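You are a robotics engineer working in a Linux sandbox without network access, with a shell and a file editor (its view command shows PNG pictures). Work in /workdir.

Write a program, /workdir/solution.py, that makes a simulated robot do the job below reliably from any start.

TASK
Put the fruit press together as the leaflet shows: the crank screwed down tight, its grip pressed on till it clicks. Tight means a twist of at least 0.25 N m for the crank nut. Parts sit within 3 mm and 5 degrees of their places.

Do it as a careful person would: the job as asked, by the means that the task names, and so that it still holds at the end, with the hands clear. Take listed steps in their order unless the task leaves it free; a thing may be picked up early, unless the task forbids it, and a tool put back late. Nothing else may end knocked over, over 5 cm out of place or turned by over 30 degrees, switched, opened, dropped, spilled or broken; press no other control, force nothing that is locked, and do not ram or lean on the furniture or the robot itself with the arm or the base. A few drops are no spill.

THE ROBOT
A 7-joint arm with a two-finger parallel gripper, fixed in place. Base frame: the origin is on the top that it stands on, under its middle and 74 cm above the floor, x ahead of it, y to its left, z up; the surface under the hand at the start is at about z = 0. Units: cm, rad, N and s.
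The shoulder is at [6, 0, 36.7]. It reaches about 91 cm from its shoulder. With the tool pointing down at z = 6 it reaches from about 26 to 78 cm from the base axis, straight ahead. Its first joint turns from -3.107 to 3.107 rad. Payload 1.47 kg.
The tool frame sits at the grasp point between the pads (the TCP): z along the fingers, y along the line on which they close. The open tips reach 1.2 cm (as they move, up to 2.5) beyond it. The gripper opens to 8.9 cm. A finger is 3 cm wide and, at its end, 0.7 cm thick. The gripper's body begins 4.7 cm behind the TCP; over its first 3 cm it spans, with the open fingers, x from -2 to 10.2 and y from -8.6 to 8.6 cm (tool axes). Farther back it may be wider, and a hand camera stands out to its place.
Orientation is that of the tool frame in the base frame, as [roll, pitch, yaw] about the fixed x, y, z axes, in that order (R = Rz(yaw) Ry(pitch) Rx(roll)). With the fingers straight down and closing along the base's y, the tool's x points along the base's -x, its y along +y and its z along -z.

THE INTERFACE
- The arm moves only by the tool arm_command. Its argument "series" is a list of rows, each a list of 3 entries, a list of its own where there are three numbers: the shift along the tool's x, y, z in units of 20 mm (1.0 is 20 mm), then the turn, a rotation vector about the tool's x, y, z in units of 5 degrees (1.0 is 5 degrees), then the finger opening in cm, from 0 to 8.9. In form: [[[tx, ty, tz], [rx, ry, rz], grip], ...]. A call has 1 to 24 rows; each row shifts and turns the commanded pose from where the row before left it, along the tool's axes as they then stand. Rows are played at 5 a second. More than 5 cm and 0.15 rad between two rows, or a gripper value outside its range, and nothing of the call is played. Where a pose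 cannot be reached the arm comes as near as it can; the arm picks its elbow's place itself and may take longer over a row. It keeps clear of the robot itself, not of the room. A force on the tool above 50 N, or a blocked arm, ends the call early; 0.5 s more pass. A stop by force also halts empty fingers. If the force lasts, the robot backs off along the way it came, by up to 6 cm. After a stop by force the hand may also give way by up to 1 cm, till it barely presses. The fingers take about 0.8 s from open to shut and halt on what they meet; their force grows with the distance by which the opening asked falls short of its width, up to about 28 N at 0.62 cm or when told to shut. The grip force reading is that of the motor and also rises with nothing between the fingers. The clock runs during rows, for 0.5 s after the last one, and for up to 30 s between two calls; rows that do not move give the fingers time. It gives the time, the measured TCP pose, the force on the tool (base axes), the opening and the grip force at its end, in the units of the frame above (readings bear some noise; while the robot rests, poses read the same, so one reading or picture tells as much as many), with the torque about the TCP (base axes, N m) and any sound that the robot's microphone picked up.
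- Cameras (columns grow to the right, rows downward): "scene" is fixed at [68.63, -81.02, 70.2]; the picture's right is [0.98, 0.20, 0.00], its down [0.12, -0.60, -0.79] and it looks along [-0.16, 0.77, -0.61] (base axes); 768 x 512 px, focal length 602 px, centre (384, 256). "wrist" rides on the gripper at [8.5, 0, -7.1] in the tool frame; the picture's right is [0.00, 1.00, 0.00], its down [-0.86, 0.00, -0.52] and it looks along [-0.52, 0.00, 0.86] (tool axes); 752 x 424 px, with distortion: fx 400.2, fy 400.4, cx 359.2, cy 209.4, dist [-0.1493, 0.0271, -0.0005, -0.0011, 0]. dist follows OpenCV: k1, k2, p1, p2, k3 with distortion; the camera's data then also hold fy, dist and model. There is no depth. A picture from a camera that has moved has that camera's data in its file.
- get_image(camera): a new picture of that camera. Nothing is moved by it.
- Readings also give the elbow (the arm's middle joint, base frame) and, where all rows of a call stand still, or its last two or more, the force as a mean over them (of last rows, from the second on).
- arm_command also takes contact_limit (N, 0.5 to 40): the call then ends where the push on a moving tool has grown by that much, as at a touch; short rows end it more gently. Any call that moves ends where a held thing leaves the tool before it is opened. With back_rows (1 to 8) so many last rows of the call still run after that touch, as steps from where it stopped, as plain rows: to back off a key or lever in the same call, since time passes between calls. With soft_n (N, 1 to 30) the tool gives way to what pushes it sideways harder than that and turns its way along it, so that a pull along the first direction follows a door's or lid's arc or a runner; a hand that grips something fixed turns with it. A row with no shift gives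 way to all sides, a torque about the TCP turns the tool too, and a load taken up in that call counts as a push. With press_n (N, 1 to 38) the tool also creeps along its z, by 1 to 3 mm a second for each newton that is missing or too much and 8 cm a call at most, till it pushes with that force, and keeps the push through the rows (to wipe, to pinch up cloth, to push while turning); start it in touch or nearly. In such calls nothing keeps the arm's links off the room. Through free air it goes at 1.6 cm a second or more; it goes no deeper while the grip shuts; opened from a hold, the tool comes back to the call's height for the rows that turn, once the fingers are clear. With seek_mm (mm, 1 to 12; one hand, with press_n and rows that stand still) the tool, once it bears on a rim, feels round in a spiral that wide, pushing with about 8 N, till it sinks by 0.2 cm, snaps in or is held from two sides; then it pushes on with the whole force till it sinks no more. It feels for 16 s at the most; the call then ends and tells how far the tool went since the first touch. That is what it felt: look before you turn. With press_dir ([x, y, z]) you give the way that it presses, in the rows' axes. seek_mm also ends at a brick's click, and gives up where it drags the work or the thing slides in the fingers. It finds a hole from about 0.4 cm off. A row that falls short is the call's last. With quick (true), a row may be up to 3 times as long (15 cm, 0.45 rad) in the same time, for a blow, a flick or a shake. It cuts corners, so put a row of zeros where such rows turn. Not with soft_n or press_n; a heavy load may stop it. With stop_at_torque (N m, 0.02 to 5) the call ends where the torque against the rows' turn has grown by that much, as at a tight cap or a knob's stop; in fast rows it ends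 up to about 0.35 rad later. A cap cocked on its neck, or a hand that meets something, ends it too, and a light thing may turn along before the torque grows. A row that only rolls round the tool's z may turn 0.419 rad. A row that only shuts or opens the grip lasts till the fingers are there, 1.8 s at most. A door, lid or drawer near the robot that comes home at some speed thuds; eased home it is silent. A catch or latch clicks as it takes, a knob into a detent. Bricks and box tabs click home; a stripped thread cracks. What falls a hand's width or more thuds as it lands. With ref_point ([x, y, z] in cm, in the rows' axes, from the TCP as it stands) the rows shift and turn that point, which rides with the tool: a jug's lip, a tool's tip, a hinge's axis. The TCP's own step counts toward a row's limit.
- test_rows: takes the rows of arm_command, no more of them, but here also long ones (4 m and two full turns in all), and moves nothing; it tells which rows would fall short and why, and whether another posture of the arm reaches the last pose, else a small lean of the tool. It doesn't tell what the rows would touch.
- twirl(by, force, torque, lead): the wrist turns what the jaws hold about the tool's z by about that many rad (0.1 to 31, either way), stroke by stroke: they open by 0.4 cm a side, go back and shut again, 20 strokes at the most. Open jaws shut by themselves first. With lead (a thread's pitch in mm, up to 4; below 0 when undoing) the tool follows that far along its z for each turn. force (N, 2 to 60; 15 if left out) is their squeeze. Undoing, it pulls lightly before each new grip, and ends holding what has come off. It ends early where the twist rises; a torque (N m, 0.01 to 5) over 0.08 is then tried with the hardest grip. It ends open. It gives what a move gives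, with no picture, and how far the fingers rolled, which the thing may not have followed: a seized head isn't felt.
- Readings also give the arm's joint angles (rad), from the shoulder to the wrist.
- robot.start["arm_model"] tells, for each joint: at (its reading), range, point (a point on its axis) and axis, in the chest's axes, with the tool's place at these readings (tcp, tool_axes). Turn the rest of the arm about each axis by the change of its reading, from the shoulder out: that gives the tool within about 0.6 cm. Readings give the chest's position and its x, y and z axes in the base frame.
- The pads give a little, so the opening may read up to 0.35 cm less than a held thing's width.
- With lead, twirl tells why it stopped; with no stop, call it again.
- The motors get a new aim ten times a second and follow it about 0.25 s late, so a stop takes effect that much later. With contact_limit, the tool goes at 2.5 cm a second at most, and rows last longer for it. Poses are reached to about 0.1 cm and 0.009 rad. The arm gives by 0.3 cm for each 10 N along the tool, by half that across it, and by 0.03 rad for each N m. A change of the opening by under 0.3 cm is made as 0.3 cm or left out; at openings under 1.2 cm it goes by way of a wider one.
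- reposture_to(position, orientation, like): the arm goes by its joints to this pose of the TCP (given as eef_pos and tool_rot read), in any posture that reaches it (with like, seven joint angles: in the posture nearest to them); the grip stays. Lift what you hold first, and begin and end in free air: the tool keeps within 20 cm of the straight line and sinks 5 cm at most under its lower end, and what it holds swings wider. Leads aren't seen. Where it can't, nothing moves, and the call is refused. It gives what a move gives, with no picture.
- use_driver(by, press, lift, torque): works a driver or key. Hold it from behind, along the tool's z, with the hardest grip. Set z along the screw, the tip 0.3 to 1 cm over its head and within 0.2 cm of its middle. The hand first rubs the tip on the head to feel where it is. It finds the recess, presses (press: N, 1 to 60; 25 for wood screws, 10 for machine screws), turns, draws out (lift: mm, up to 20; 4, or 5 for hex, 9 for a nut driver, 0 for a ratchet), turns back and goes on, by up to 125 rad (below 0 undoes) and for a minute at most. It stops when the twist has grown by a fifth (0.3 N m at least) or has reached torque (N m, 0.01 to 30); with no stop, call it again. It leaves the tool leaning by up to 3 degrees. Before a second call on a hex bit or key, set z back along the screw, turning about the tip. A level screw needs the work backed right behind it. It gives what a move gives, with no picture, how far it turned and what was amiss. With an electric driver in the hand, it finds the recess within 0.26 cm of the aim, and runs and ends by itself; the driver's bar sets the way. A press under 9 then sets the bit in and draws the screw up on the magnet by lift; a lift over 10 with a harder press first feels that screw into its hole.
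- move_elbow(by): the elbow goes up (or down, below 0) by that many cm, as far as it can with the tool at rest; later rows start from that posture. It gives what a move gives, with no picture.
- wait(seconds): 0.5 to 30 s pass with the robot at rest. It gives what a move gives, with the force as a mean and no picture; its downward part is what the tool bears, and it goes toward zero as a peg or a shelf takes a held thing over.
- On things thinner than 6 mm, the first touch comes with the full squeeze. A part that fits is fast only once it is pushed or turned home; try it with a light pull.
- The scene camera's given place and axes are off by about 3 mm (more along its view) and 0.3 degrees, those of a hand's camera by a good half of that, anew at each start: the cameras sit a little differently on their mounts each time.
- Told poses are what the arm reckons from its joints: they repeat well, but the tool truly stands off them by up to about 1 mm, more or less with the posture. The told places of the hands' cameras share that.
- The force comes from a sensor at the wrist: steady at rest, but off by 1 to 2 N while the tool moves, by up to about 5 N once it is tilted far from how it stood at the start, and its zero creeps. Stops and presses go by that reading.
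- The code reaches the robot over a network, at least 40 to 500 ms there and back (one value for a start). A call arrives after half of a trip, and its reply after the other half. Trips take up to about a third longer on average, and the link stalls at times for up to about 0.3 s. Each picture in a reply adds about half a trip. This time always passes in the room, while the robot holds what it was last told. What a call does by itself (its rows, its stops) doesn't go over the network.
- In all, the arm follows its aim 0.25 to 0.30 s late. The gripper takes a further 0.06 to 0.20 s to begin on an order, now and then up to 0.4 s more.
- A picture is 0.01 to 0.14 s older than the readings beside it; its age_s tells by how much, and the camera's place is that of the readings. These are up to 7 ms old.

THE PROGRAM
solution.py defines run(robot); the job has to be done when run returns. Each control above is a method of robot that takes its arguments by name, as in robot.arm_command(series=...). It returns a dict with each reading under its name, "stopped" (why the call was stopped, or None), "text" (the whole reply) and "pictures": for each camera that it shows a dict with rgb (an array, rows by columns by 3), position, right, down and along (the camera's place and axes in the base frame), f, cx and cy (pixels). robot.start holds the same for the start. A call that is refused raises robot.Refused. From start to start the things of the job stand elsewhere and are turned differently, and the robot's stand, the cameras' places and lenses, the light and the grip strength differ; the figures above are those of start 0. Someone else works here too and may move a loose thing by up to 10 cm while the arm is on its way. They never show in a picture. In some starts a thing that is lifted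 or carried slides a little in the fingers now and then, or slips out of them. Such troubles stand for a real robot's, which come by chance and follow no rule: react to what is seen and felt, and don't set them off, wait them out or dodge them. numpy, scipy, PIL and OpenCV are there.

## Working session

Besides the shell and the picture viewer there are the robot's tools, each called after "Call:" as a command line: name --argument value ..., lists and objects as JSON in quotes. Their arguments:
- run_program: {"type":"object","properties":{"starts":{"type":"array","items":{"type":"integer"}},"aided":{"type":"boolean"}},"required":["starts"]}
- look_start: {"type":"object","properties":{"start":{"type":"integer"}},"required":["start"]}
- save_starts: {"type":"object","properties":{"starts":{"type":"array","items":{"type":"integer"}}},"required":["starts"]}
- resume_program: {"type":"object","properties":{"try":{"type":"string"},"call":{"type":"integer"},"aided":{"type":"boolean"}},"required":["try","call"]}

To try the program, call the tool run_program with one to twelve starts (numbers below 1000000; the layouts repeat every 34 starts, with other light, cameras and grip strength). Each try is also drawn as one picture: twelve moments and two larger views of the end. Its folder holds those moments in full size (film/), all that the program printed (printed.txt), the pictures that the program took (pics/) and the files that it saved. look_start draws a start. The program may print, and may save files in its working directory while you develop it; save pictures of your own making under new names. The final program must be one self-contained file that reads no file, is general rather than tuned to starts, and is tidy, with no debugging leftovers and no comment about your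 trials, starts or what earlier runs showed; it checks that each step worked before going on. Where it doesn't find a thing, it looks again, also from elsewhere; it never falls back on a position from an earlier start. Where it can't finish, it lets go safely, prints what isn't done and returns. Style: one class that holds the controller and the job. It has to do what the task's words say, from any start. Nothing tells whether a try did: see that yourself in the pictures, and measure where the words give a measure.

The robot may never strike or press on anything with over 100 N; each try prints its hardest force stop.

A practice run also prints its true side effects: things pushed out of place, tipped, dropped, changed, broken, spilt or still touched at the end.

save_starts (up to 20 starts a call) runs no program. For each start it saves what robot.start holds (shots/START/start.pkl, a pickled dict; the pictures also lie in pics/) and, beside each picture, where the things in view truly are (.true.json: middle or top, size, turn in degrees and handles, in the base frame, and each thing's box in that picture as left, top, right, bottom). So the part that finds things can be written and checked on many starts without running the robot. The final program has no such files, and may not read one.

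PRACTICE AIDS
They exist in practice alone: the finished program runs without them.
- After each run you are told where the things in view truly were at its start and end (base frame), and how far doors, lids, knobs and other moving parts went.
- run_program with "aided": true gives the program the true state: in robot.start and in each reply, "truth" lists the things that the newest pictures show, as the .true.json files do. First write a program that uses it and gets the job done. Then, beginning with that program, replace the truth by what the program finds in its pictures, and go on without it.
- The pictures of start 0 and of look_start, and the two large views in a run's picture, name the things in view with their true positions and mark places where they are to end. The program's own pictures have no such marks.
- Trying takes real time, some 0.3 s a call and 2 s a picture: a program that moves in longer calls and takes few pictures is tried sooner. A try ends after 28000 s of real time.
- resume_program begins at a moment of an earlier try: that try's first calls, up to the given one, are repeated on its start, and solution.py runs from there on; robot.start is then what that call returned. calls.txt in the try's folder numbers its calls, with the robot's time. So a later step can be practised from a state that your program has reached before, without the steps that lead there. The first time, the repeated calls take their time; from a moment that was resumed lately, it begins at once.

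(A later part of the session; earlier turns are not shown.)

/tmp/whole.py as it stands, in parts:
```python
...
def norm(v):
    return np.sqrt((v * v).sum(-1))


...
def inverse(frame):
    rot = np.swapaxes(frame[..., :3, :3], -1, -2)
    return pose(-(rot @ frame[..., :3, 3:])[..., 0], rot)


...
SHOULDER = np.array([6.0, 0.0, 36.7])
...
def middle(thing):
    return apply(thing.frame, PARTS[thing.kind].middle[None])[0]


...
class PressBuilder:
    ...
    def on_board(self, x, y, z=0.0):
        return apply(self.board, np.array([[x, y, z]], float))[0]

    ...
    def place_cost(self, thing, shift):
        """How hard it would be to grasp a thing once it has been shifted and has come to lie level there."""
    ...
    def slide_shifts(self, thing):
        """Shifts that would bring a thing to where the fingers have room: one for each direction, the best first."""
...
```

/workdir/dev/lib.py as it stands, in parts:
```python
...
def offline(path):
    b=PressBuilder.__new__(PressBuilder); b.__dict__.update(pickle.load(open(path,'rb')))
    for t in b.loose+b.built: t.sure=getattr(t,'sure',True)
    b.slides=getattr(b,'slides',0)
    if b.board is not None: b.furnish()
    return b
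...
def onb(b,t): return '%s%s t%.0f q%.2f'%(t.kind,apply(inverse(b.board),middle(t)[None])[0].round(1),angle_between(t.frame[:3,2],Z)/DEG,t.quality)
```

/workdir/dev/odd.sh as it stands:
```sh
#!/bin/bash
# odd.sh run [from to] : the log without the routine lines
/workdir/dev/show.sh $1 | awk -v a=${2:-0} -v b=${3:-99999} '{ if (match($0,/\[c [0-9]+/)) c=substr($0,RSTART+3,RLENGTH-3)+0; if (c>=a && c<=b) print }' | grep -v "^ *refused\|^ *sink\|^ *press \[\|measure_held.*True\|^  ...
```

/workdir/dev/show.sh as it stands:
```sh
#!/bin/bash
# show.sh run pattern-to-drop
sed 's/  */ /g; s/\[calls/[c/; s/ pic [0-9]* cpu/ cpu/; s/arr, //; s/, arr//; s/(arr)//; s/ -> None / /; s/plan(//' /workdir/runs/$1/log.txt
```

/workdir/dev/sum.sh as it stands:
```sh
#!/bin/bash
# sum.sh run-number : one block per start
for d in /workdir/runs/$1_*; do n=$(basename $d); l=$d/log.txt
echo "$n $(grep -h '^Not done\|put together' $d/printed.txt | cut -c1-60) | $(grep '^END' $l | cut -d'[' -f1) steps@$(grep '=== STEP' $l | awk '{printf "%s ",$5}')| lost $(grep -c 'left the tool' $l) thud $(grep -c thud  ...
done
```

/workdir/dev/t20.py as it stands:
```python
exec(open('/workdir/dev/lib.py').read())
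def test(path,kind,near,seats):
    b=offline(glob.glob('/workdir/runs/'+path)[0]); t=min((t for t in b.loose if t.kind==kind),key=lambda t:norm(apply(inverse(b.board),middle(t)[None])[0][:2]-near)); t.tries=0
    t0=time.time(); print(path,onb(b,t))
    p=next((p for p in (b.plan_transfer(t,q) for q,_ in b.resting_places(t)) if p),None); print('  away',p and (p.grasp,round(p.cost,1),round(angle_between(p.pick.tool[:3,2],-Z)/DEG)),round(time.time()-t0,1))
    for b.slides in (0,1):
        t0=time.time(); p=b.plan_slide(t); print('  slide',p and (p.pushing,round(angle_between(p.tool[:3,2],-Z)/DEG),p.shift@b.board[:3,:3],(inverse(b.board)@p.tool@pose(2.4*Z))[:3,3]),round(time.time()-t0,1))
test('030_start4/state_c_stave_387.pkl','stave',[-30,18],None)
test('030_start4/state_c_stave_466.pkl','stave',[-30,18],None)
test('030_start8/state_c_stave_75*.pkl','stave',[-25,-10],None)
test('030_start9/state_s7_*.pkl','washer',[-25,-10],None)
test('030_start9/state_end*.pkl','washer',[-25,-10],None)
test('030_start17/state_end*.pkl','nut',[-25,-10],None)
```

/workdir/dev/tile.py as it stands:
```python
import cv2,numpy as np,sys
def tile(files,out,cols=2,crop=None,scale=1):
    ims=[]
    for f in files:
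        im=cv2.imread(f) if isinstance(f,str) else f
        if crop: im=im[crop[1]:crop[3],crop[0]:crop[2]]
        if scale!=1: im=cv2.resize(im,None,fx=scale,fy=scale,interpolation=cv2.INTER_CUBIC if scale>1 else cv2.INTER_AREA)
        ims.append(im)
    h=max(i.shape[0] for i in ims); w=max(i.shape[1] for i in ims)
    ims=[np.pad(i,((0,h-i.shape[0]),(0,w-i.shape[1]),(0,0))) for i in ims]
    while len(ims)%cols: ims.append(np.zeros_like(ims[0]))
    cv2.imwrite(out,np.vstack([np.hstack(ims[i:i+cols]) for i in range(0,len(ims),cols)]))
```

Call:
run_program --starts '[26,27,28,29,30,31,32,33]'

```text
start 26: the program ran to its end; ended at 1748 s after 997 calls; force stops 0; side effects: none; picture: runs/039_start26/film.png
truly, at the start (base frame, cm): oak stave middle [36.3, 0.3, 3.5], turned -76.0 degrees; oak stave middle [37.8, 6.6, 1.9], turned 173.0 degrees; oak stave middle [34.5, -19.3, 5.4], turned -18.0 degrees; oak stave middle [49.9, 6.5, 5.3], turned -52.0 degrees; oak stave middle [29.3, -11.1, 1.9], turned -13.0 degrees; oak stave middle [29.5, 3.2, 1.9], turned -19.0 degrees; oak stave middle [33.1, 12.8, 1.6], turned -59.0 degrees; oak stave middle [52.6, -18.0, 5.3], turned -179.0 degrees; slotted ring middle [25.5, -51.5, 2.0], turned -90.0 degrees; pressing plunger middle [37.6, -67.9, 7.0], turned -128.0 degrees; spacer block middle [17.1, -67.4, 2.9], turned -147.0 degrees; thrust washer middle [19.5, -15.3, 1.8], turned -167.0 degrees; crank nut middle [39.2, -51.9, 2.7], turned 8.0 degrees; crank grip middle [20.0, -7.3, 2.6], turned 127.0 degrees; press pan middle [28.7, -30.0, 11.1], turned -90.0 degrees; fruit press board middle [32.5, -30.0, 1.6], turned -90.0 degrees
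truly, at the end (base frame, cm): oak stave middle [33.9, -33.8, 10.2], turned -134.0 degrees; oak stave middle [26.2, -33.9, 10.2], turned -45.0 degrees; oak stave middle [30.0, -35.5, 10.2], turned -179.0 degrees; oak stave middle [35.5, -30.0, 10.2], turned 90.0 degrees; oak stave middle [24.5, -30.0, 10.2], turned 90.0 degrees; oak stave middle [26.1, -26.1, 10.2], turned 45.0 degrees; oak stave middle [30.1, -24.5, 10.2], turned 179.0 degrees; oak stave middle [33.9, -26.1, 10.2], turned 135.0 degrees; slotted ring middle [30.1, -30.0, 14.5], turned -45.0 degrees; pressing plunger middle [30.1, -29.9, 10.4], turned -40.0 degrees; spacer block middle [30.0, -30.0, 17.5], turned -59.0 degrees; thrust washer middle [30.0, -30.0, 19.4], turned 38.0 degrees; crank nut middle [28.8, -28.6, 22.0], turned 131.0 degrees; crank grip middle [25.9, -25.3, 24.4], turned 165.0 degrees; press pan middle [28.7, -30.0, 11.1], turned -90.0 degrees; fruit press board middle [32.5, -30.0, 1.6], turned -90.0 degrees
The press is put together.

start 27: the program ran to its end; ended at 1673 s after 897 calls; force stops 0; side effects: none; picture: runs/039_start27/film.png
truly, at the start (base frame, cm): oak stave middle [25.7, 14.2, 1.9], turned -139.0 degrees; oak stave middle [37.2, 35.8, 1.3], turned -96.0 degrees; oak stave middle [24.7, 40.1, 1.9], turned -74.0 degrees; oak stave middle [31.8, 28.4, 3.6], turned -45.0 degrees; oak stave middle [27.0, 31.2, 3.4], turned 167.0 degrees; oak stave middle [18.5, 18.3, 1.9], turned -9.0 degrees; oak stave middle [19.6, 33.0, 1.9], turned -104.0 degrees; oak stave middle [49.4, 13.0, 1.9], turned 34.0 degrees; slotted ring middle [50.8, -23.1, 2.0], turned 61.0 degrees; pressing plunger middle [78.5, -19.9, 7.0], turned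 111.0 degrees; spacer block middle [66.4, -32.7, 2.9], turned -33.0 degrees; thrust washer middle [17.7, 2.5, 0.4], turned 146.0 degrees; crank nut middle [62.3, -8.5, 2.7], turned 107.0 degrees; crank grip middle [13.9, 23.0, 2.6], turned -131.0 degrees; press pan middle [41.5, -0.9, 11.1], turned -45.0 degrees; fruit press board middle [44.2, 1.8, 1.6], turned -45.0 degrees
truly, at the end (base frame, cm): oak stave middle [46.3, 3.9, 10.2], turned -45.0 degrees; oak stave middle [36.9, 0.0, 10.2], turned -90.0 degrees; oak stave middle [38.5, 3.9, 10.2], turned 45.0 degrees; oak stave middle [46.3, -3.8, 10.2], turned -136.0 degrees; oak stave middle [42.4, 5.5, 10.2], turned 0.0 degrees; oak stave middle [42.3, -5.5, 10.2], turned 0.0 degrees; oak stave middle [38.5, -3.9, 10.2], turned 135.0 degrees; oak stave middle [47.9, 0.0, 10.2], turned 90.0 degrees; slotted ring middle [42.4, 0.0, 14.5], turned 135.0 degrees; pressing plunger middle [42.4, 0.1, 10.4], turned 58.0 degrees; spacer block middle [42.3, 0.0, 17.5], turned -75.0 degrees; thrust washer middle [42.3, 0.1, 19.4], turned 6.0 degrees; crank nut middle [43.7, -1.3, 22.0], turned -45.0 degrees; crank grip middle [46.7, -4.4, 24.4], turned 98.0 degrees; press pan middle [41.5, -0.9, 11.1], turned -45.0 degrees; fruit press board middle [44.2, 1.8, 1.6], turned -45.0 degrees
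The press is put together.

start 28: the program ran to its end; ended at 1749 s after 1079 calls; force stops 0; side effects: none; picture: runs/039_start28/film.png
truly, at the start (base frame, cm): oak stave middle [50.6, -1.1, 0.5], turned -173.0 degrees; oak stave middle [29.6, -12.6, 1.9], turned 176.0 degrees; oak stave middle [41.4, -3.6, 3.4], turned 73.0 degrees; oak stave middle [37.2, -16.2, 3.1], turned -35.0 degrees; oak stave middle [30.2, -1.4, 1.9], turned -29.0 degrees; oak stave middle [49.6, -8.7, 1.6], turned -140.0 degrees; oak stave middle [26.7, -19.2, 3.1], turned -6.0 degrees; oak stave middle [47.8, -33.3, 1.9], turned -22.0 degrees; slotted ring middle [15.6, -61.2, 1.8], turned 178.0 degrees; pressing plunger middle [39.2, -69.9, 7.0], turned 48.0 degrees; spacer block middle [21.4, -74.3, 2.9], turned 120.0 degrees; thrust washer middle [15.1, -26.2, 1.1], turned 3.0 degrees; crank nut middle [38.9, -57.1, 2.7], turned 2.0 degrees; crank grip middle [13.4, -15.6, 1.2], turned -123.0 degrees; press pan middle [28.7, -40.0, 11.1], turned -90.0 degrees; fruit press board middle [32.5, -40.0, 1.6], turned -90.0 degrees
truly, at the end (base frame, cm): oak stave middle [26.0, -43.9, 10.2], turned -45.0 degrees; oak stave middle [24.5, -40.0, 10.2], turned -91.0 degrees; oak stave middle [33.9, -43.9, 10.2], turned 45.0 degrees; oak stave middle [33.9, -36.1, 10.2], turned -45.0 degrees; oak stave middle [29.9, -45.5, 10.2], turned 0.0 degrees; oak stave middle [26.1, -36.1, 10.2], turned 45.0 degrees; oak stave middle [30.0, -34.5, 10.2], turned 0.0 degrees; oak stave middle [35.5, -40.0, 10.2], turned 90.0 degrees; slotted ring middle [30.0, -40.0, 14.5], turned -135.0 degrees; pressing plunger middle [30.0, -40.0, 10.4], turned 46.0 degrees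; spacer block middle [30.0, -40.1, 17.5], turned 134.0 degrees; thrust washer middle [29.9, -40.0, 19.4], turned 49.0 degrees; crank nut middle [29.3, -38.2, 22.0], turned 110.0 degrees; crank grip middle [27.8, -34.2, 24.4], turned -161.0 degrees; press pan middle [28.7, -40.0, 11.1], turned -90.0 degrees; fruit press board middle [32.5, -40.0, 1.6], turned -90.0 degrees
The press is put together.

start 29: the program ran to its end; ended at 1532 s after 903 calls; force stops 0; side effects: none; picture: runs/039_start29/film.png
truly, at the start (base frame, cm): oak stave middle [71.7, 14.4, 6.7], turned -160.0 degrees; oak stave middle [76.3, 21.2, 1.9], turned 139.0 degrees; oak stave middle [57.2, 12.7, 2.9], turned 135.0 degrees; oak stave middle [64.0, 25.0, 1.9], turned -171.0 degrees; oak stave middle [79.9, 12.6, 2.5], turned -143.0 degrees; oak stave middle [60.5, 23.9, 2.6], turned -56.0 degrees; oak stave middle [51.8, 16.9, 3.1], turned 137.0 degrees; oak stave middle [55.4, 3.7, 1.9], turned -124.0 degrees; slotted ring middle [23.1, -10.6, 2.0], turned -133.0 degrees; pressing plunger middle [22.2, -32.2, 7.0], turned -74.0 degrees; spacer block middle [17.1, -21.5, 2.9], turned -116.0 degrees; thrust washer middle [46.3, 22.7, 1.8], turned 86.0 degrees; crank nut middle [34.4, -19.2, 2.7], turned 54.0 degrees; crank grip middle [47.8, 13.2, 2.6], turned 115.0 degrees; fruit press leaflet middle [43.5, -40.6, 13.3], turned -135.0 degrees; press pan middle [41.5, 0.9, 11.1], turned -135.0 degrees
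truly, at the end (base frame, cm): oak stave middle [38.6, -3.9, 10.2], turned 134.0 degrees; oak stave middle [37.0, -0.1, 10.2], turned 90.0 degrees; oak stave middle [46.4, 3.9, 10.2], turned 135.0 degrees; oak stave middle [46.4, -3.9, 10.2], turned 45.0 degrees; oak stave middle [42.6, 5.4, 10.2], turned 0.0 degrees; oak stave middle [42.5, -5.5, 10.2], turned 180.0 degrees; oak stave middle [48.0, -0.1, 10.2], turned 90.0 degrees; oak stave middle [38.6, 3.9, 10.2], turned -137.0 degrees; slotted ring middle [42.5, 0.0, 14.5], turned 180.0 degrees; pressing plunger middle [42.5, -0.1, 10.4], turned 11.0 degrees; spacer block middle [42.6, -0.1, 17.5], turned 60.0 degrees; thrust washer middle [42.5, -0.1, 19.4], turned 46.0 degrees; crank nut middle [43.5, -1.6, 22.0], turned -58.0 degrees; crank grip middle [45.8, -5.3, 24.4], turned 120.0 degrees; press pan middle [41.6, 0.9, 11.1], turned -135.0 degrees; fruit press board middle [44.2, -1.8, 1.6], turned -135.0 degrees
The press is put together.

start 30: the program ran to its end; ended at 1494 s after 887 calls; force stops 0; side effects: none; picture: runs/039_start30/film.png
truly, at the start (base frame, cm): oak stave middle [36.3, 64.8, 3.4], turned -95.0 degrees; oak stave middle [31.2, 71.3, 6.7], turned 24.0 degrees; oak stave middle [46.1, 70.8, 1.9], turned -123.0 degrees; oak stave middle [30.1, 64.3, 1.9], turned -170.0 degrees; oak stave middle [48.0, 59.6, 1.9], turned -7.0 degrees; oak stave middle [37.8, 42.8, 1.9], turned 102.0 degrees; oak stave middle [29.1, 47.2, 1.9], turned -170.0 degrees; oak stave middle [50.0, 40.6, 5.3], turned -108.0 degrees; slotted ring middle [25.5, 8.5, 2.0], turned -90.0 degrees; pressing plunger middle [35.0, -9.0, 7.0], turned -140.0 degrees; spacer block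 middle [21.4, -9.8, 2.9], turned -34.0 degrees; thrust washer middle [17.7, 51.1, 1.8], turned -126.0 degrees; crank nut middle [45.0, 19.3, 2.7], turned 76.0 degrees; crank grip middle [25.3, 56.8, 2.6], turned 134.0 degrees; press pan middle [28.7, 30.0, 11.1], turned -90.0 degrees; fruit press board middle [32.5, 30.0, 1.6], turned -90.0 degrees
truly, at the end (base frame, cm): oak stave middle [33.9, 26.1, 10.2], turned -135.0 degrees; oak stave middle [30.0, 24.5, 10.2], turned 180.0 degrees; oak stave middle [24.5, 30.0, 10.2], turned 90.0 degrees; oak stave middle [26.1, 33.9, 10.2], turned -135.0 degrees; oak stave middle [50.6, 76.8, 0.5], turned -10.0 degrees; oak stave middle [35.5, 30.0, 10.2], turned -90.0 degrees; oak stave middle [26.1, 26.1, 10.2], turned 135.0 degrees; oak stave middle [33.9, 33.9, 10.2], turned -45.0 degrees; slotted ring middle [25.5, 8.5, 2.0], turned -90.0 degrees; pressing plunger middle [35.0, -9.0, 7.0], turned -139.0 degrees; spacer block middle [21.4, -9.8, 2.9], turned -34.0 degrees; thrust washer middle [17.7, 51.1, 1.8], turned -126.0 degrees; crank nut middle [45.0, 19.3, 2.7], turned 76.0 degrees; crank grip middle [25.2, 56.8, 2.6], turned 134.0 degrees; glazed planter middle [57.0, 105.0, 8.5], turned -90.0 degrees
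Not done: the other four staves, the ring, the plunger, the spacer, the washer, the crank nut, the grip, checking that the crank is still tight, the last look over all parts

start 31: the program ran to its end; ended at 1646 s after 998 calls; force stops 0; side effects: none; picture: runs/039_start31/film.png
truly, at the start (base frame, cm): oak stave middle [40.0, 67.4, 1.9], turned -7.0 degrees; oak stave middle [34.1, 58.8, 3.6], turned 91.0 degrees; oak stave middle [29.9, 67.1, 1.9], turned 158.0 degrees; oak stave middle [29.3, 56.2, 1.9], turned 25.0 degrees; oak stave middle [32.1, 67.8, 3.5], turned 78.0 degrees; oak stave middle [28.7, 43.1, 1.9], turned -93.0 degrees; oak stave middle [38.4, 46.4, 1.9], turned 161.0 degrees; oak stave middle [48.1, 44.1, 1.9], turned 149.0 degrees; slotted ring middle [20.4, 10.0, 2.0], turned -98.0 degrees; pressing plunger middle [39.0, -10.2, 7.0], turned 139.0 degrees; spacer block middle [17.5, -10.5, 2.9], turned -176.0 degrees; thrust washer middle [14.5, 47.4, 0.4], turned 166.0 degrees; crank nut middle [37.7, 9.8, 2.7], turned 165.0 degrees; crank grip middle [12.4, 57.9, 1.2], turned -8.0 degrees; fruit press leaflet middle [60.3, 0.8, 13.3], turned -90.0 degrees; press pan middle [28.7, 30.0, 11.1], turned -90.0 degrees
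truly, at the end (base frame, cm): oak stave middle [26.2, 33.9, 10.2], turned 45.0 degrees; oak stave middle [30.0, 24.5, 10.2], turned 0.0 degrees; oak stave middle [33.9, 33.9, 10.2], turned 135.0 degrees; oak stave middle [24.6, 30.0, 10.2], turned 90.0 degrees; oak stave middle [33.9, 26.1, 10.2], turned 45.0 degrees; oak stave middle [26.2, 26.1, 10.2], turned -45.0 degrees; oak stave middle [30.1, 35.5, 10.2], turned 0.0 degrees; oak stave middle [35.5, 30.0, 10.2], turned 90.0 degrees; slotted ring middle [30.0, 30.0, 14.5], turned 180.0 degrees; pressing plunger middle [30.0, 30.1, 10.4], turned -151.0 degrees; spacer block middle [30.1, 30.0, 17.5], turned 156.0 degrees; thrust washer middle [30.0, 30.0, 19.4], turned 110.0 degrees; crank nut middle [31.9, 30.0, 22.0], turned -1.0 degrees; crank grip middle [36.2, 29.9, 24.4], turned -150.0 degrees; press pan middle [28.7, 30.0, 11.1], turned -90.0 degrees; fruit press board middle [32.5, 30.0, 1.6], turned -90.0 degrees
The press is put together.

start 32: the program ran to its end; ended at 2485 s after 1354 calls; force stops 0; side effects: none; picture: runs/039_start32/film.png
truly, at the start (base frame, cm): oak stave middle [21.5, 36.6, 1.9], turned -38.0 degrees; oak stave middle [33.4, 9.3, 1.9], turned -108.0 degrees; oak stave middle [36.8, 30.0, 1.9], turned -144.0 degrees; oak stave middle [20.1, 14.9, 1.9], turned -55.0 degrees; oak stave middle [8.6, 36.3, 0.5], turned -115.0 degrees; oak stave middle [18.3, 22.7, 1.9], turned 47.0 degrees; oak stave middle [28.0, 26.9, 1.9], turned -156.0 degrees; oak stave middle [59.3, 14.7, 5.3], turned -128.0 degrees; slotted ring middle [57.1, -19.8, 2.0], turned -123.0 degrees; pressing plunger middle [73.5, -25.8, 7.0], turned 167.0 degrees; spacer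 block middle [67.2, -36.5, 2.4], turned -106.0 degrees; thrust washer middle [18.4, 3.8, 1.3], turned 14.0 degrees; crank nut middle [69.8, -11.2, 2.7], turned -162.0 degrees; crank grip middle [19.0, 9.9, 2.6], turned 161.0 degrees
truly, at the end (base frame, cm): oak stave middle [37.0, 0.1, 10.2], turned -90.0 degrees; oak stave middle [38.6, -3.8, 10.2], turned 135.0 degrees; oak stave middle [42.5, -5.4, 10.2], turned 0.0 degrees; oak stave middle [46.3, 3.9, 10.2], turned 135.0 degrees; oak stave middle [48.0, 0.0, 10.2], turned 90.0 degrees; oak stave middle [46.4, -3.8, 10.2], turned 45.0 degrees; oak stave middle [38.6, 4.0, 10.2], turned 45.0 degrees; oak stave middle [42.5, 5.5, 10.2], turned 180.0 degrees; slotted ring middle [42.5, 0.1, 14.5], turned -45.0 degrees; pressing plunger middle [42.5, 0.0, 10.4], turned 106.0 degrees; spacer block middle [42.4, 0.1, 17.5], turned -150.0 degrees; thrust washer middle [42.4, 0.0, 19.4], turned 119.0 degrees; crank nut middle [43.7, -1.4, 22.0], turned -47.0 degrees; crank grip middle [46.7, -4.5, 24.4], turned -4.0 degrees; press pan middle [41.5, -0.9, 11.1], turned -45.0 degrees; fruit press board middle [44.2, 1.8, 1.6], turned -45.0 degrees
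The press is put together.

start 33: the program ran to its end; ended at 1414 s after 873 calls; force stops 0; side effects: none; picture: runs/039_start33/film.png
truly, at the start (base frame, cm): oak stave middle [34.4, 15.9, 2.1], turned -90.0 degrees; oak stave middle [29.3, 0.0, 1.9], turned -18.0 degrees; oak stave middle [43.1, 0.1, 3.6], turned 54.0 degrees; oak stave middle [27.4, 5.7, 1.9], turned 146.0 degrees; oak stave middle [37.1, 4.4, 3.0], turned -22.0 degrees; oak stave middle [46.7, 9.8, 1.9], turned -145.0 degrees; oak stave middle [29.5, -17.1, 1.9], turned 87.0 degrees; oak stave middle [51.7, -13.9, 5.3], turned -14.0 degrees; slotted ring middle [25.5, -51.5, 2.0], turned -90.0 degrees; pressing plunger middle [35.7, -74.7, 6.5], turned 67.0 degrees; spacer block middle [20.0, -68.0, 2.9], turned 76.0 degrees; thrust washer middle [26.1, -6.8, 1.8], turned 120.0 degrees; crank nut middle [41.6, -56.4, 2.7], turned 167.0 degrees; crank grip middle [18.4, -12.7, 2.6], turned 137.0 degrees; press pan middle [28.7, -30.0, 11.1], turned -90.0 degrees
truly, at the end (base frame, cm): oak stave middle [26.2, -26.1, 10.2], turned -135.0 degrees; oak stave middle [30.1, -24.5, 10.2], turned 0.0 degrees; oak stave middle [35.5, -30.0, 10.2], turned -90.0 degrees; oak stave middle [24.6, -30.0, 10.2], turned 90.0 degrees; oak stave middle [30.0, -35.5, 10.2], turned 180.0 degrees; oak stave middle [33.9, -33.9, 10.2], turned -135.0 degrees; oak stave middle [26.1, -33.9, 10.2], turned -45.0 degrees; oak stave middle [33.9, -26.1, 10.2], turned -45.0 degrees; slotted ring middle [30.1, -30.0, 14.5], turned -45.0 degrees; pressing plunger middle [30.1, -30.0, 10.4], turned 4.0 degrees; spacer block middle [30.1, -30.0, 17.5], turned 58.0 degrees; thrust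 washer middle [30.1, -30.0, 19.4], turned -69.0 degrees; crank nut middle [30.4, -31.9, 22.0], turned -77.0 degrees; crank grip middle [31.4, -36.1, 24.4], turned 137.0 degrees; press pan middle [28.7, -30.0, 11.1], turned -90.0 degrees; fruit press board middle [32.5, -30.0, 1.6], turned -90.0 degrees
The press is put together.
```

```bash
cd /workdir && dev/sum.sh 039; grep -n "=== STEP" runs/039_start30/log.txt; dev/odd.sh 039_start30 | head -120
```

```text
039_start26 The press is put together. | END 992 1747.5  steps@0 39 73 242 501 534 567 599 653 837 936 979 991 | lost 0 thud 0 search 1 slide 1 takeF 1 insF 0 confF 0 seek 2 setdown 1 laydown 0 findpress 0 trav 0 crash 0 warn 0
039_start27 The press is put together. | END 894 1672.6  steps@0 33 68 233 418 448 484 515 567 743 845 885 893 | lost 0 thud 0 search 0 slide 0 takeF 0 insF 0 confF 0 seek 0 setdown 1 laydown 0 findpress 0 trav 0 crash 0 warn 0
039_start28 The press is put together. | END 1076 1748.7  steps@0 33 70 332 610 639 672 704 737 925 1019 1063 1075 | lost 0 thud 0 search 1 slide 3 takeF 1 insF 0 confF 0 seek 2 setdown 3 laydown 0 findpress 0 trav 2 crash 0 warn 0
039_start29 The press is put together. | END 900 1531.6  steps@0 33 67 215 445 480 514 559 590 769 846 890 899 | lost 0 thud 0 search 0 slide 2 takeF 0 insF 0 confF 0 seek 1 setdown 1 laydown 0 findpress 0 trav 0 crash 0 warn 0
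039_start30 Not done: the other four staves, the ring, the plunger, the  | END 887 1493.8  steps@0 31 69 319 886 | lost 3 thud 1 search 2 slide 32 takeF 2 insF 0 confF 0 seek 1 setdown 2 laydown 0 findpress 0 trav 1 crash 0 warn 0
039_start31 The press is put together. | END 994 1645.8  steps@0 34 67 259 484 516 552 598 658 847 938 979 993 | lost 1 thud 0 search 2 slide 2 takeF 1 insF 0 confF 0 seek 0 setdown 2 laydown 0 findpress 0 trav 0 crash 0 warn 0
039_start32 The press is put together. | END 1345 2485.3  steps@0 33 67 410 829 863 896 927 969 1169 1291 1333 1344 | lost 0 thud 0 search 1 slide 10 takeF 5 insF 0 confF 0 seek 0 setdown 4 laydown 0 findpress 0 trav 2 crash 0 warn 0
039_start33 The press is put together. | END 868 1414.5  steps@0 38 69 225 399 430 463 495 533 733 817 859 867 | lost 0 thud 0 search 0 slide 1 takeF 0 insF 0 confF 0 seek 1 setdown 0 laydown 0 findpress 0 trav 0 crash 0 warn 0
1:=== STEP 0 call 0 clock 0
3:=== STEP 1 call 31 clock 40.6
8:=== STEP 2 call 69 clock 107.0
127:=== STEP 3 call 319 clock 508.1
432:=== STEP 4 call 886 clock 1486.2
=== STEP 0 call 0 clock 0
=== STEP 1 call 31 clock 40.6
=== STEP 2 call 69 clock 107.0
 take(stave g132 w1.0 c2.0 tilt 28/28 open 3.2/3.2)) -> True [c 76-85] 
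fit_part(stave, 1.50) -> True [c 70-100] 
 take(stave g129 w1.0 c1.4 tilt 20/20 open 3.2/3.2)) -> True [c 109-119] 
 call 120 reposture_to {} F [0.5 1. 4.2] M [-0.17 0.08 -0.04] w 0.0 | the held thing left the tool | ['heard: thud']
 posture off 120 [ 0.56 -0.6 0.18 2.65 0.17 0.74 -0.17] [ 0.67 0.05 0.04 2.15 0.28 0.63 -0.63]
 TRAVEL FAILED 120 [ 0.67 0.05 0.04 2.15 0.28 0.63 -0.63] [ 0.56 -0.6 0.18 2.65 0.17 0.74 -0.17] the held thing left the tool; the commanded pose i
 bring_over(2.30) [c 120-120] 
 bring_over(2.30) [c 121-120] 
 bring_over(2.30) [c 121-120] 
 search(stave) [c 121-129] 
 take(stave g81 w3.3 c3.4 tilt 23/50 open 5.5/5.5)) -> True [c 138-147] 
fit_part(stave, 1.50) -> True [c 101-160] 
 take(stave g83 w3.3 c4.8 tilt 40/50 open 5.5/5.5)) -> True [c 171-182] 
fit_part(stave, 1.50) -> True [c 161-198] 
 call 219 arm_command {} F [ 0.3 -0.1 0.1] M [ 0.01 0.04 -0.01] w 2.4 | stopped in row 5: the held thing left the tool | []
 measure_held() -> False [c 222-221] nothing held
 take(stave g81 w3.3 c4.7 tilt 40/50 open 5.5/5.5)) -> False [c 208-221] 
 search(stave) [c 222-233] 
 take(stave g93 w3.3 c5.7 tilt 40/50 open 5.5/5.5)) -> True [c 242-255] 
 bring_over(2.30) [c 256-255] 
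 bring_over(2.30) [c 256-255] 
 bring_over(2.30) [c 256-255] 
 set_down(1.50) -> True [c 257-271] 
 take(stave g129 w1.0 c1.4 tilt 20/20 open 3.2/3.2)) -> True [c 281-292] 
fit_part(stave, 1.50) -> True [c 199-307] 
review() -> True [c 308-319] 
=== STEP 3 call 319 clock 508.1
 plan_transfer(stave[-17.17 -0.93 1.94] t90 q0.94) [c 329-328] 
 take(stave g56 w3.3 c3.6 tilt 30/60 open 4.7/5.5)) -> True [c 329-339] 
 call 352 arm_command {'seek_mm': 4, 'press_n': 6} F [ 0.3 -0.5 -0.4] M [ 0.05 -0.08 0.02] w 3.27 | stopped in row 3: it sank and bears again, or is held from two sides |
 set_down(1.50) -> True [c 340-354] 
 take(stave g129 w1.0 c1.4 tilt 20/20 open 3.2/3.2)) -> True [c 364-373] 
fit_part(stave, 1.50) -> True [c 320-388] 
 plan_transfer(stave[-40.76 16.06 1.89] t90 q0.89) [c 399-398] 
 plan_transfer(stave[-40.76 16.06 1.89] t90 q0.89) [c 399-398] 
 plan_transfer(stave[-40.76 16.06 1.89] t90 q0.89) [c 399-398] 
 plan_slide(stave[-40.76 16.06 1.89] t90 q0.89) -> touch( tilt 40 shift [ 4.97 12.01 0. ]) [c 399-398] 
 draw(touch( tilt 40 shift [ 4.97 12.01 0. ])) -> [12.07 -5.1 -1.2 ] [c 399-409] 
 slide(stave[-35.69 28.14 1.89] t90 q0.89) -> True [c 399-410] 
 plan_transfer(stave[-29.59 17.92 1.9 ] t90 q0.93) [c 417-416] 
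 plan_transfer(stave[-29.59 17.92 1.9 ] t90 q0.93) [c 417-416] 
 plan_transfer(stave[-29.59 17.92 1.9 ] t90 q0.93) [c 417-416] 
 plan_slide(stave[-29.59 17.92 1.9 ] t90 q0.93) -> touch(PUSH tilt 40 shift [-14. 0. 0.]) [c 417-416] 
 push(touch(PUSH tilt 40 shift [-14. 0. 0.])) -> [-0. 13.24 -0.24] [c 417-426] 
 slide(stave[-42.83 17.89 1.9 ] t90 q0.93) -> True [c 417-427] 
 creep stop left 0.45 at [-39.09 19.57 4.32] call 444 [-1. 0.1 2. ] stopped in row 5: the force on the tool changed by as much as was asked; the commanded pose now lies o
 creep stop left 0.46 at [-39.04 19.57 4.31] call 445 [-0.4 1.1 0.8] stopped in row 3: the force on the tool changed by as much as was asked; the commanded pose now lies 
 close_on(3.30) -> False [c 443-445] 
 take(stave g105 w3.3 c4.5 tilt 45/40 open 4.7/5.5)) -> False [c 438-447] 
 plan_transfer(stave[-37.26 25.44 0.46] t90 q0.69) [c 458-457] 
 plan_transfer(stave[-42.8 20.51 1.3 ] t83 q0.83) [c 458-457] 
 plan_transfer(stave[-37.26 25.44 0.46] t90 q0.69) [c 458-457] 
 plan_transfer(stave[-37.26 25.44 0.46] t90 q0.69) [c 458-457] 
 plan_transfer(stave[-42.8 20.51 1.3 ] t83 q0.83) [c 458-457] 
 plan_transfer(stave[-42.8 20.51 1.3 ] t83 q0.83) [c 458-457] 
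 plan_slide(stave[-37.26 25.44 0.46] t90 q0.69) -> touch( tilt 40 shift [18. 0. 0.]) [c 458-457] 
 draw(touch( tilt 40 shift [18. 0. 0.])) -> [ 0.31 -17.9 -0. ] [c 458-468] 
 slide(stave[-19.37 25.79 0.46] t90 q0.69) -> True [c 458-469] 
 take(stave g57 w3.3 c2.9 tilt 29/60 open 5.5/5.5)) -> True [c 482-493] 
fit_part(stave, 1.50) -> True [c 389-510] 
 plan_transfer(stave[-34.25 0.06 1.87] t90 q0.85) [c 519-518] 
 plan_transfer(stave[-34.25 0.06 1.87] t90 q0.85) [c 519-518] 
 plan_transfer(stave[-34.25 0.06 1.87] t90 q0.85) [c 519-518] 
 plan_slide(stave[-34.25 0.06 1.87] t90 q0.85) -> touch( tilt 0 shift [-1.34 -3.23 0. ]) [c 519-518] 
 draw(touch( tilt 0 shift [-1.34 -3.23 0. ])) -> [-3.07 1.39 0.01] [c 519-527] 
 slide(stave[-35.64 -3.01 1.87] t90 q0.85) -> True [c 519-528] 
 take(stave g59 w3.3 c3.5 tilt 30/60 open 5.5/5.5)) -> True [c 539-550] 
fit_part(stave, 1.50) -> True [c 511-565] 
 plan_slide(stave[-42.83 20.36 1.45] t83 q0.74) -> touch(PUSH tilt 55 shift [-1.72 4.16 0. ]) [c 578-577] 
 push(touch(PUSH tilt 55 shift [-1.72 4.16 0. ])) -> [ 3.6 1.52 -0.02] [c 578-587] 
 slide(stave[-44.36 23.96 1.45] t83 q0.74) -> True [c 578-588] 
 plan_transfer(stave[-42.59 21.31 0.46] t90 q0.85) [c 600-599] 
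 plan_transfer(stave[-42.59 21.31 0.46] t90 q0.85) [c 600-599] 
 plan_transfer(stave[-42.59 21.31 0.46] t90 q0.85) [c 600-599] 
 plan_slide(stave[-42.59 21.31 0.46] t90 q0.85) -> touch(PUSH tilt 40 shift [-4.5 0. 0. ]) [c 600-599] 
 push(touch(PUSH tilt 40 shift [-4.5 0. 0. ])) -> [0.01 3.73 0.02] [c 600-607] 
 slide(stave[-46.32 21.31 0.46] t90 q0.85) -> True [c 600-608] 
 plan_transfer(stave[-44.36 21.66 0.4 ] t90 q0.88) [c 619-618] 
 plan_transfer(stave[-44.36 21.66 0.4 ] t90 q0.88) [c 619-618] 
 plan_transfer(stave[-44.36 21.66 0.4 ] t90 q0.88) [c 619-618] 
 plan_slide(stave[-44.36 21.66 0.4 ] t90 q0.88) [c 619-618] 
 slide(stave[-44.36 21.66 0.4 ] t90 q0.88) -> False [c 619-618] 
 plan_transfer(stave[-44.41 21.63 0.45] t90 q0.79) [c 629-628] 
 plan_transfer(stave[-44.41 21.63 0.45] t90 q0.79) [c 629-628] 
 plan_transfer(stave[-44.41 21.63 0.45] t90 q0.79) [c 629-628] 
 plan_slide(stave[-44.41 21.63 0.45] t90 q0.79) [c 629-628] 
 slide(stave[-44.41 21.63 0.45] t90 q0.79) -> False [c 629-628] 
 plan_slide(stave[-44.41 21.68 0.49] t90 q0.70) [c 637-636] 
 slide(stave[-44.41 21.68 0.49] t90 q0.70) -> False [c 637-636] 
 plan_transfer(stave[-44.39 21.71 0.47] t90 q0.80) [c 646-645] 
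 plan_transfer(stave[-44.39 21.71 0.47] t90 q0.80) [c 646-645] 
 plan_transfer(stave[-44.39 21.71 0.47] t90 q0.80) [c 646-645] 
 plan_slide(stave[-44.39 21.71 0.47] t90 q0.80) -> touch(PUSH tilt 55 shift [-3. 0. 0.]) [c 646-645] 
 push(touch(PUSH tilt 55 shift [-3. 0. 0.])) -> [-0.02 2.4 -0.04] [c 646-656] 
 slide(stave[-46.79 21.68 0.47] t90 q0.80) -> True [c 646-657] 
 plan_transfer(stave[-45.54 20.32 0.96] t90 q0.68) [c 667-666] 
 plan_transfer(stave[-45.54 20.32 0.96] t90 q0.68) [c 667-666] 
 plan_transfer(stave[-45.54 20.32 0.96] t90 q0.68) [c 667-666] 
 plan_slide(stave[-45.54 20.32 0.96] t90 q0.68) -> touch(PUSH tilt 55 shift [-0.77 1.85 0. ]) [c 667-666] 
 push(touch(PUSH tilt 55 shift [-0.77 1.85 0. ])) -> [ 1.34 0.56 -0.11] [c 667-675] 
 slide(stave[-46.11 21.66 0.96] t90 q0.68) -> True [c 667-676] 
 plan_transfer(stave[-45.72 20.43 0.36] t90 q0.70) [c 686-685] 
 plan_transfer(stave[-45.72 20.43 0.36] t90 q0.70) [c 686-685] 
 plan_transfer(stave[-45.72 20.43 0.36] t90 q0.70) [c 686-685] 
 plan_slide(stave[-45.72 20.43 0.36] t90 q0.70) -> touch(PUSH tilt 40 shift [-2. 0. 0.]) [c 686-685] 
 push(touch(PUSH tilt 40 shift [-2. 0. 0.])) -> [-0.04 1.38 -0.01] [c 686-693] 
 slide(stave[-47.09 20.38 0.36] t90 q0.70) -> True [c 686-694] 
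 plan_transfer(stave[-46.84 20.47 0.4 ] t90 q0.85) [c 704-703] 
 plan_transfer(stave[-46.84 20.47 0.4 ] t90 q0.85) [c 704-703] 
 plan_transfer(stave[-46.84 20.47 0.4 ] t90 q0.85) [c 704-703] 
 plan_slide(stave[-46.84 20.47 0.4 ] t90 q0.85) [c 704-703] 
 slide(stave[-46.84 20.47 0.4 ] t90 q0.85) -> False [c 704-703] 
 plan_slide(stave[-46.82 20.49 0.47] t91 q0.83) [c 714-713] 
 slide(stave[-46.82 20.49 0.47] t91 q0.83) -> False [c 714-713] 
 plan_transfer(stave[-46.84 20.48 0.46] t90 q0.75) [c 723-722] 
 plan_transfer(stave[-46.84 20.48 0.46] t90 q0.75) [c 723-722] 
 plan_transfer(stave[-46.84 20.48 0.46] t90 q0.75) [c 723-722] 
```

```bash
cd /workdir && ls runs/039_start30/*.pkl | tr '\n' ' ' | sed 's#runs/039_start30/state_##g'; cat > /tmp/t.py <<'E'
exec(open('/workdir/dev/lib.py').read())
run='039_start30'
b=offline(glob.glob(f'/workdir/runs/{run}/state_c_stave_410.pkl')[0])
for t in b.loose: print(onb(b,t), 'r %.0f'%norm((middle(t)-SHOULDER)[:2]), 'yaw', (inverse(b.board)@t.frame)[:3,2].round(2))
t=min(b.loose,key=lambda t:norm(middle(t)-b.on_board(-29.6,17.9,2)))
for s in b.slide_shifts(t)[:10]: print((s@b.board[:3,:3]).round(1),'%.1f %.1f'%(b.place_cost(t,s),b.place_cost(t,.7*s)),'r %.0f'%norm((middle(t)+s-SHOULDER)[:2]))
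print(b.place_cost(t,0*Z))
E
python3 /tmp/t.py; sed -n 1,30p dev/t22.py
```

```text
c_stave_100.pkl c_stave_120.pkl c_stave_160.pkl c_stave_198.pkl c_stave_221.pkl c_stave_271.pkl c_stave_319.pkl c_stave_354.pkl c_stave_388.pkl c_stave_410.pkl c_stave_427.pkl c_stave_447.pkl c_stave_469.pkl c_stave_510.pkl c_stave_528.pkl c_stave_565.pkl c_stave_588.pkl c_stave_608.pkl c_stave_618.pkl c_stave_628.pkl c_stave_636.pkl c_stave_657.pkl c_stave_676.pkl c_stave_69.pkl c_stave_694.pkl c_stave_703.pkl c_stave_713.pkl c_stave_722.pkl c_stave_732.pkl c_stave_740.pkl c_stave_760.pkl c_stave_769.pkl c_stave_779.pkl c_stave_789.pkl c_stave_797.pkl c_stave_806.pkl c_stave_815.pkl c_stave_825.pkl c_stave_833.pkl c_stave_841.pkl c_stave_850.pkl c_stave_860.pkl c_stave_869.pkl c_stave_879.pkl end_887.pkl s0_0.pkl s1_31.pkl s2_69.pkl s3_319.pkl s4_886.pkl ring[21.5 -4.4  2. ] t0 q0.95 r 21 yaw [-0.  0.  1.]
plunger[39.   5.1  6.9] t0 q0.88 r 30 yaw [-0.  0.  1.]
spacer[39.7 -8.5  2.9] t1 q0.89 r 18 yaw [-0.01  0.    1.  ]
nut[10.7 15.   2.7] t88 q0.75 r 44 yaw [0.23 0.97 0.03]
washer[-21.1 -12.3   1.8] t3 q0.88 r 53 yaw [0.05 0.   1.  ]
grip[-26.7  -4.8   2.6] t80 q0.91 r 60 yaw [-0.45  0.88  0.17]
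stave[-29.6  17.9   1.9] t89 q0.87 r 73 yaw [-0.99  0.13  0.01]
stave[-35.7  28.1   1.9] t90 q0.89 r 84 yaw [0.55 0.83 0.01]
stave[-34.3   0.    1.9] t90 q0.82 r 69 yaw [0.98 0.17 0.  ]
[3.4 8.3 0. ] 0.5 0.5 r 75
[0. 6. 0.] 0.5 1.2 r 77
[6.4 6.4 0. ] 0.4 1.0 r 72
[16.6  6.9  0. ] 0.4 0.7 r 65
[-2.5  2.5  0. ] 3.5 3.6 r 76
[-0.8  1.8  0. ] 3.5 3.9 r 75
[-5.5  2.3  0. ] 3.5 3.8 r 79
[-13.   0.   0.] 3.7 4.1 r 84
[18.  0.  0.] 3.3 11.0 r 59
[-1.8 -0.8  0. ] 11.0 11.0 r 74
11
exec(open('/workdir/dev/t20.py').read().split("test('030")[0])
test('037_start7/state_end*.pkl','stave',[-3,10],None)
```

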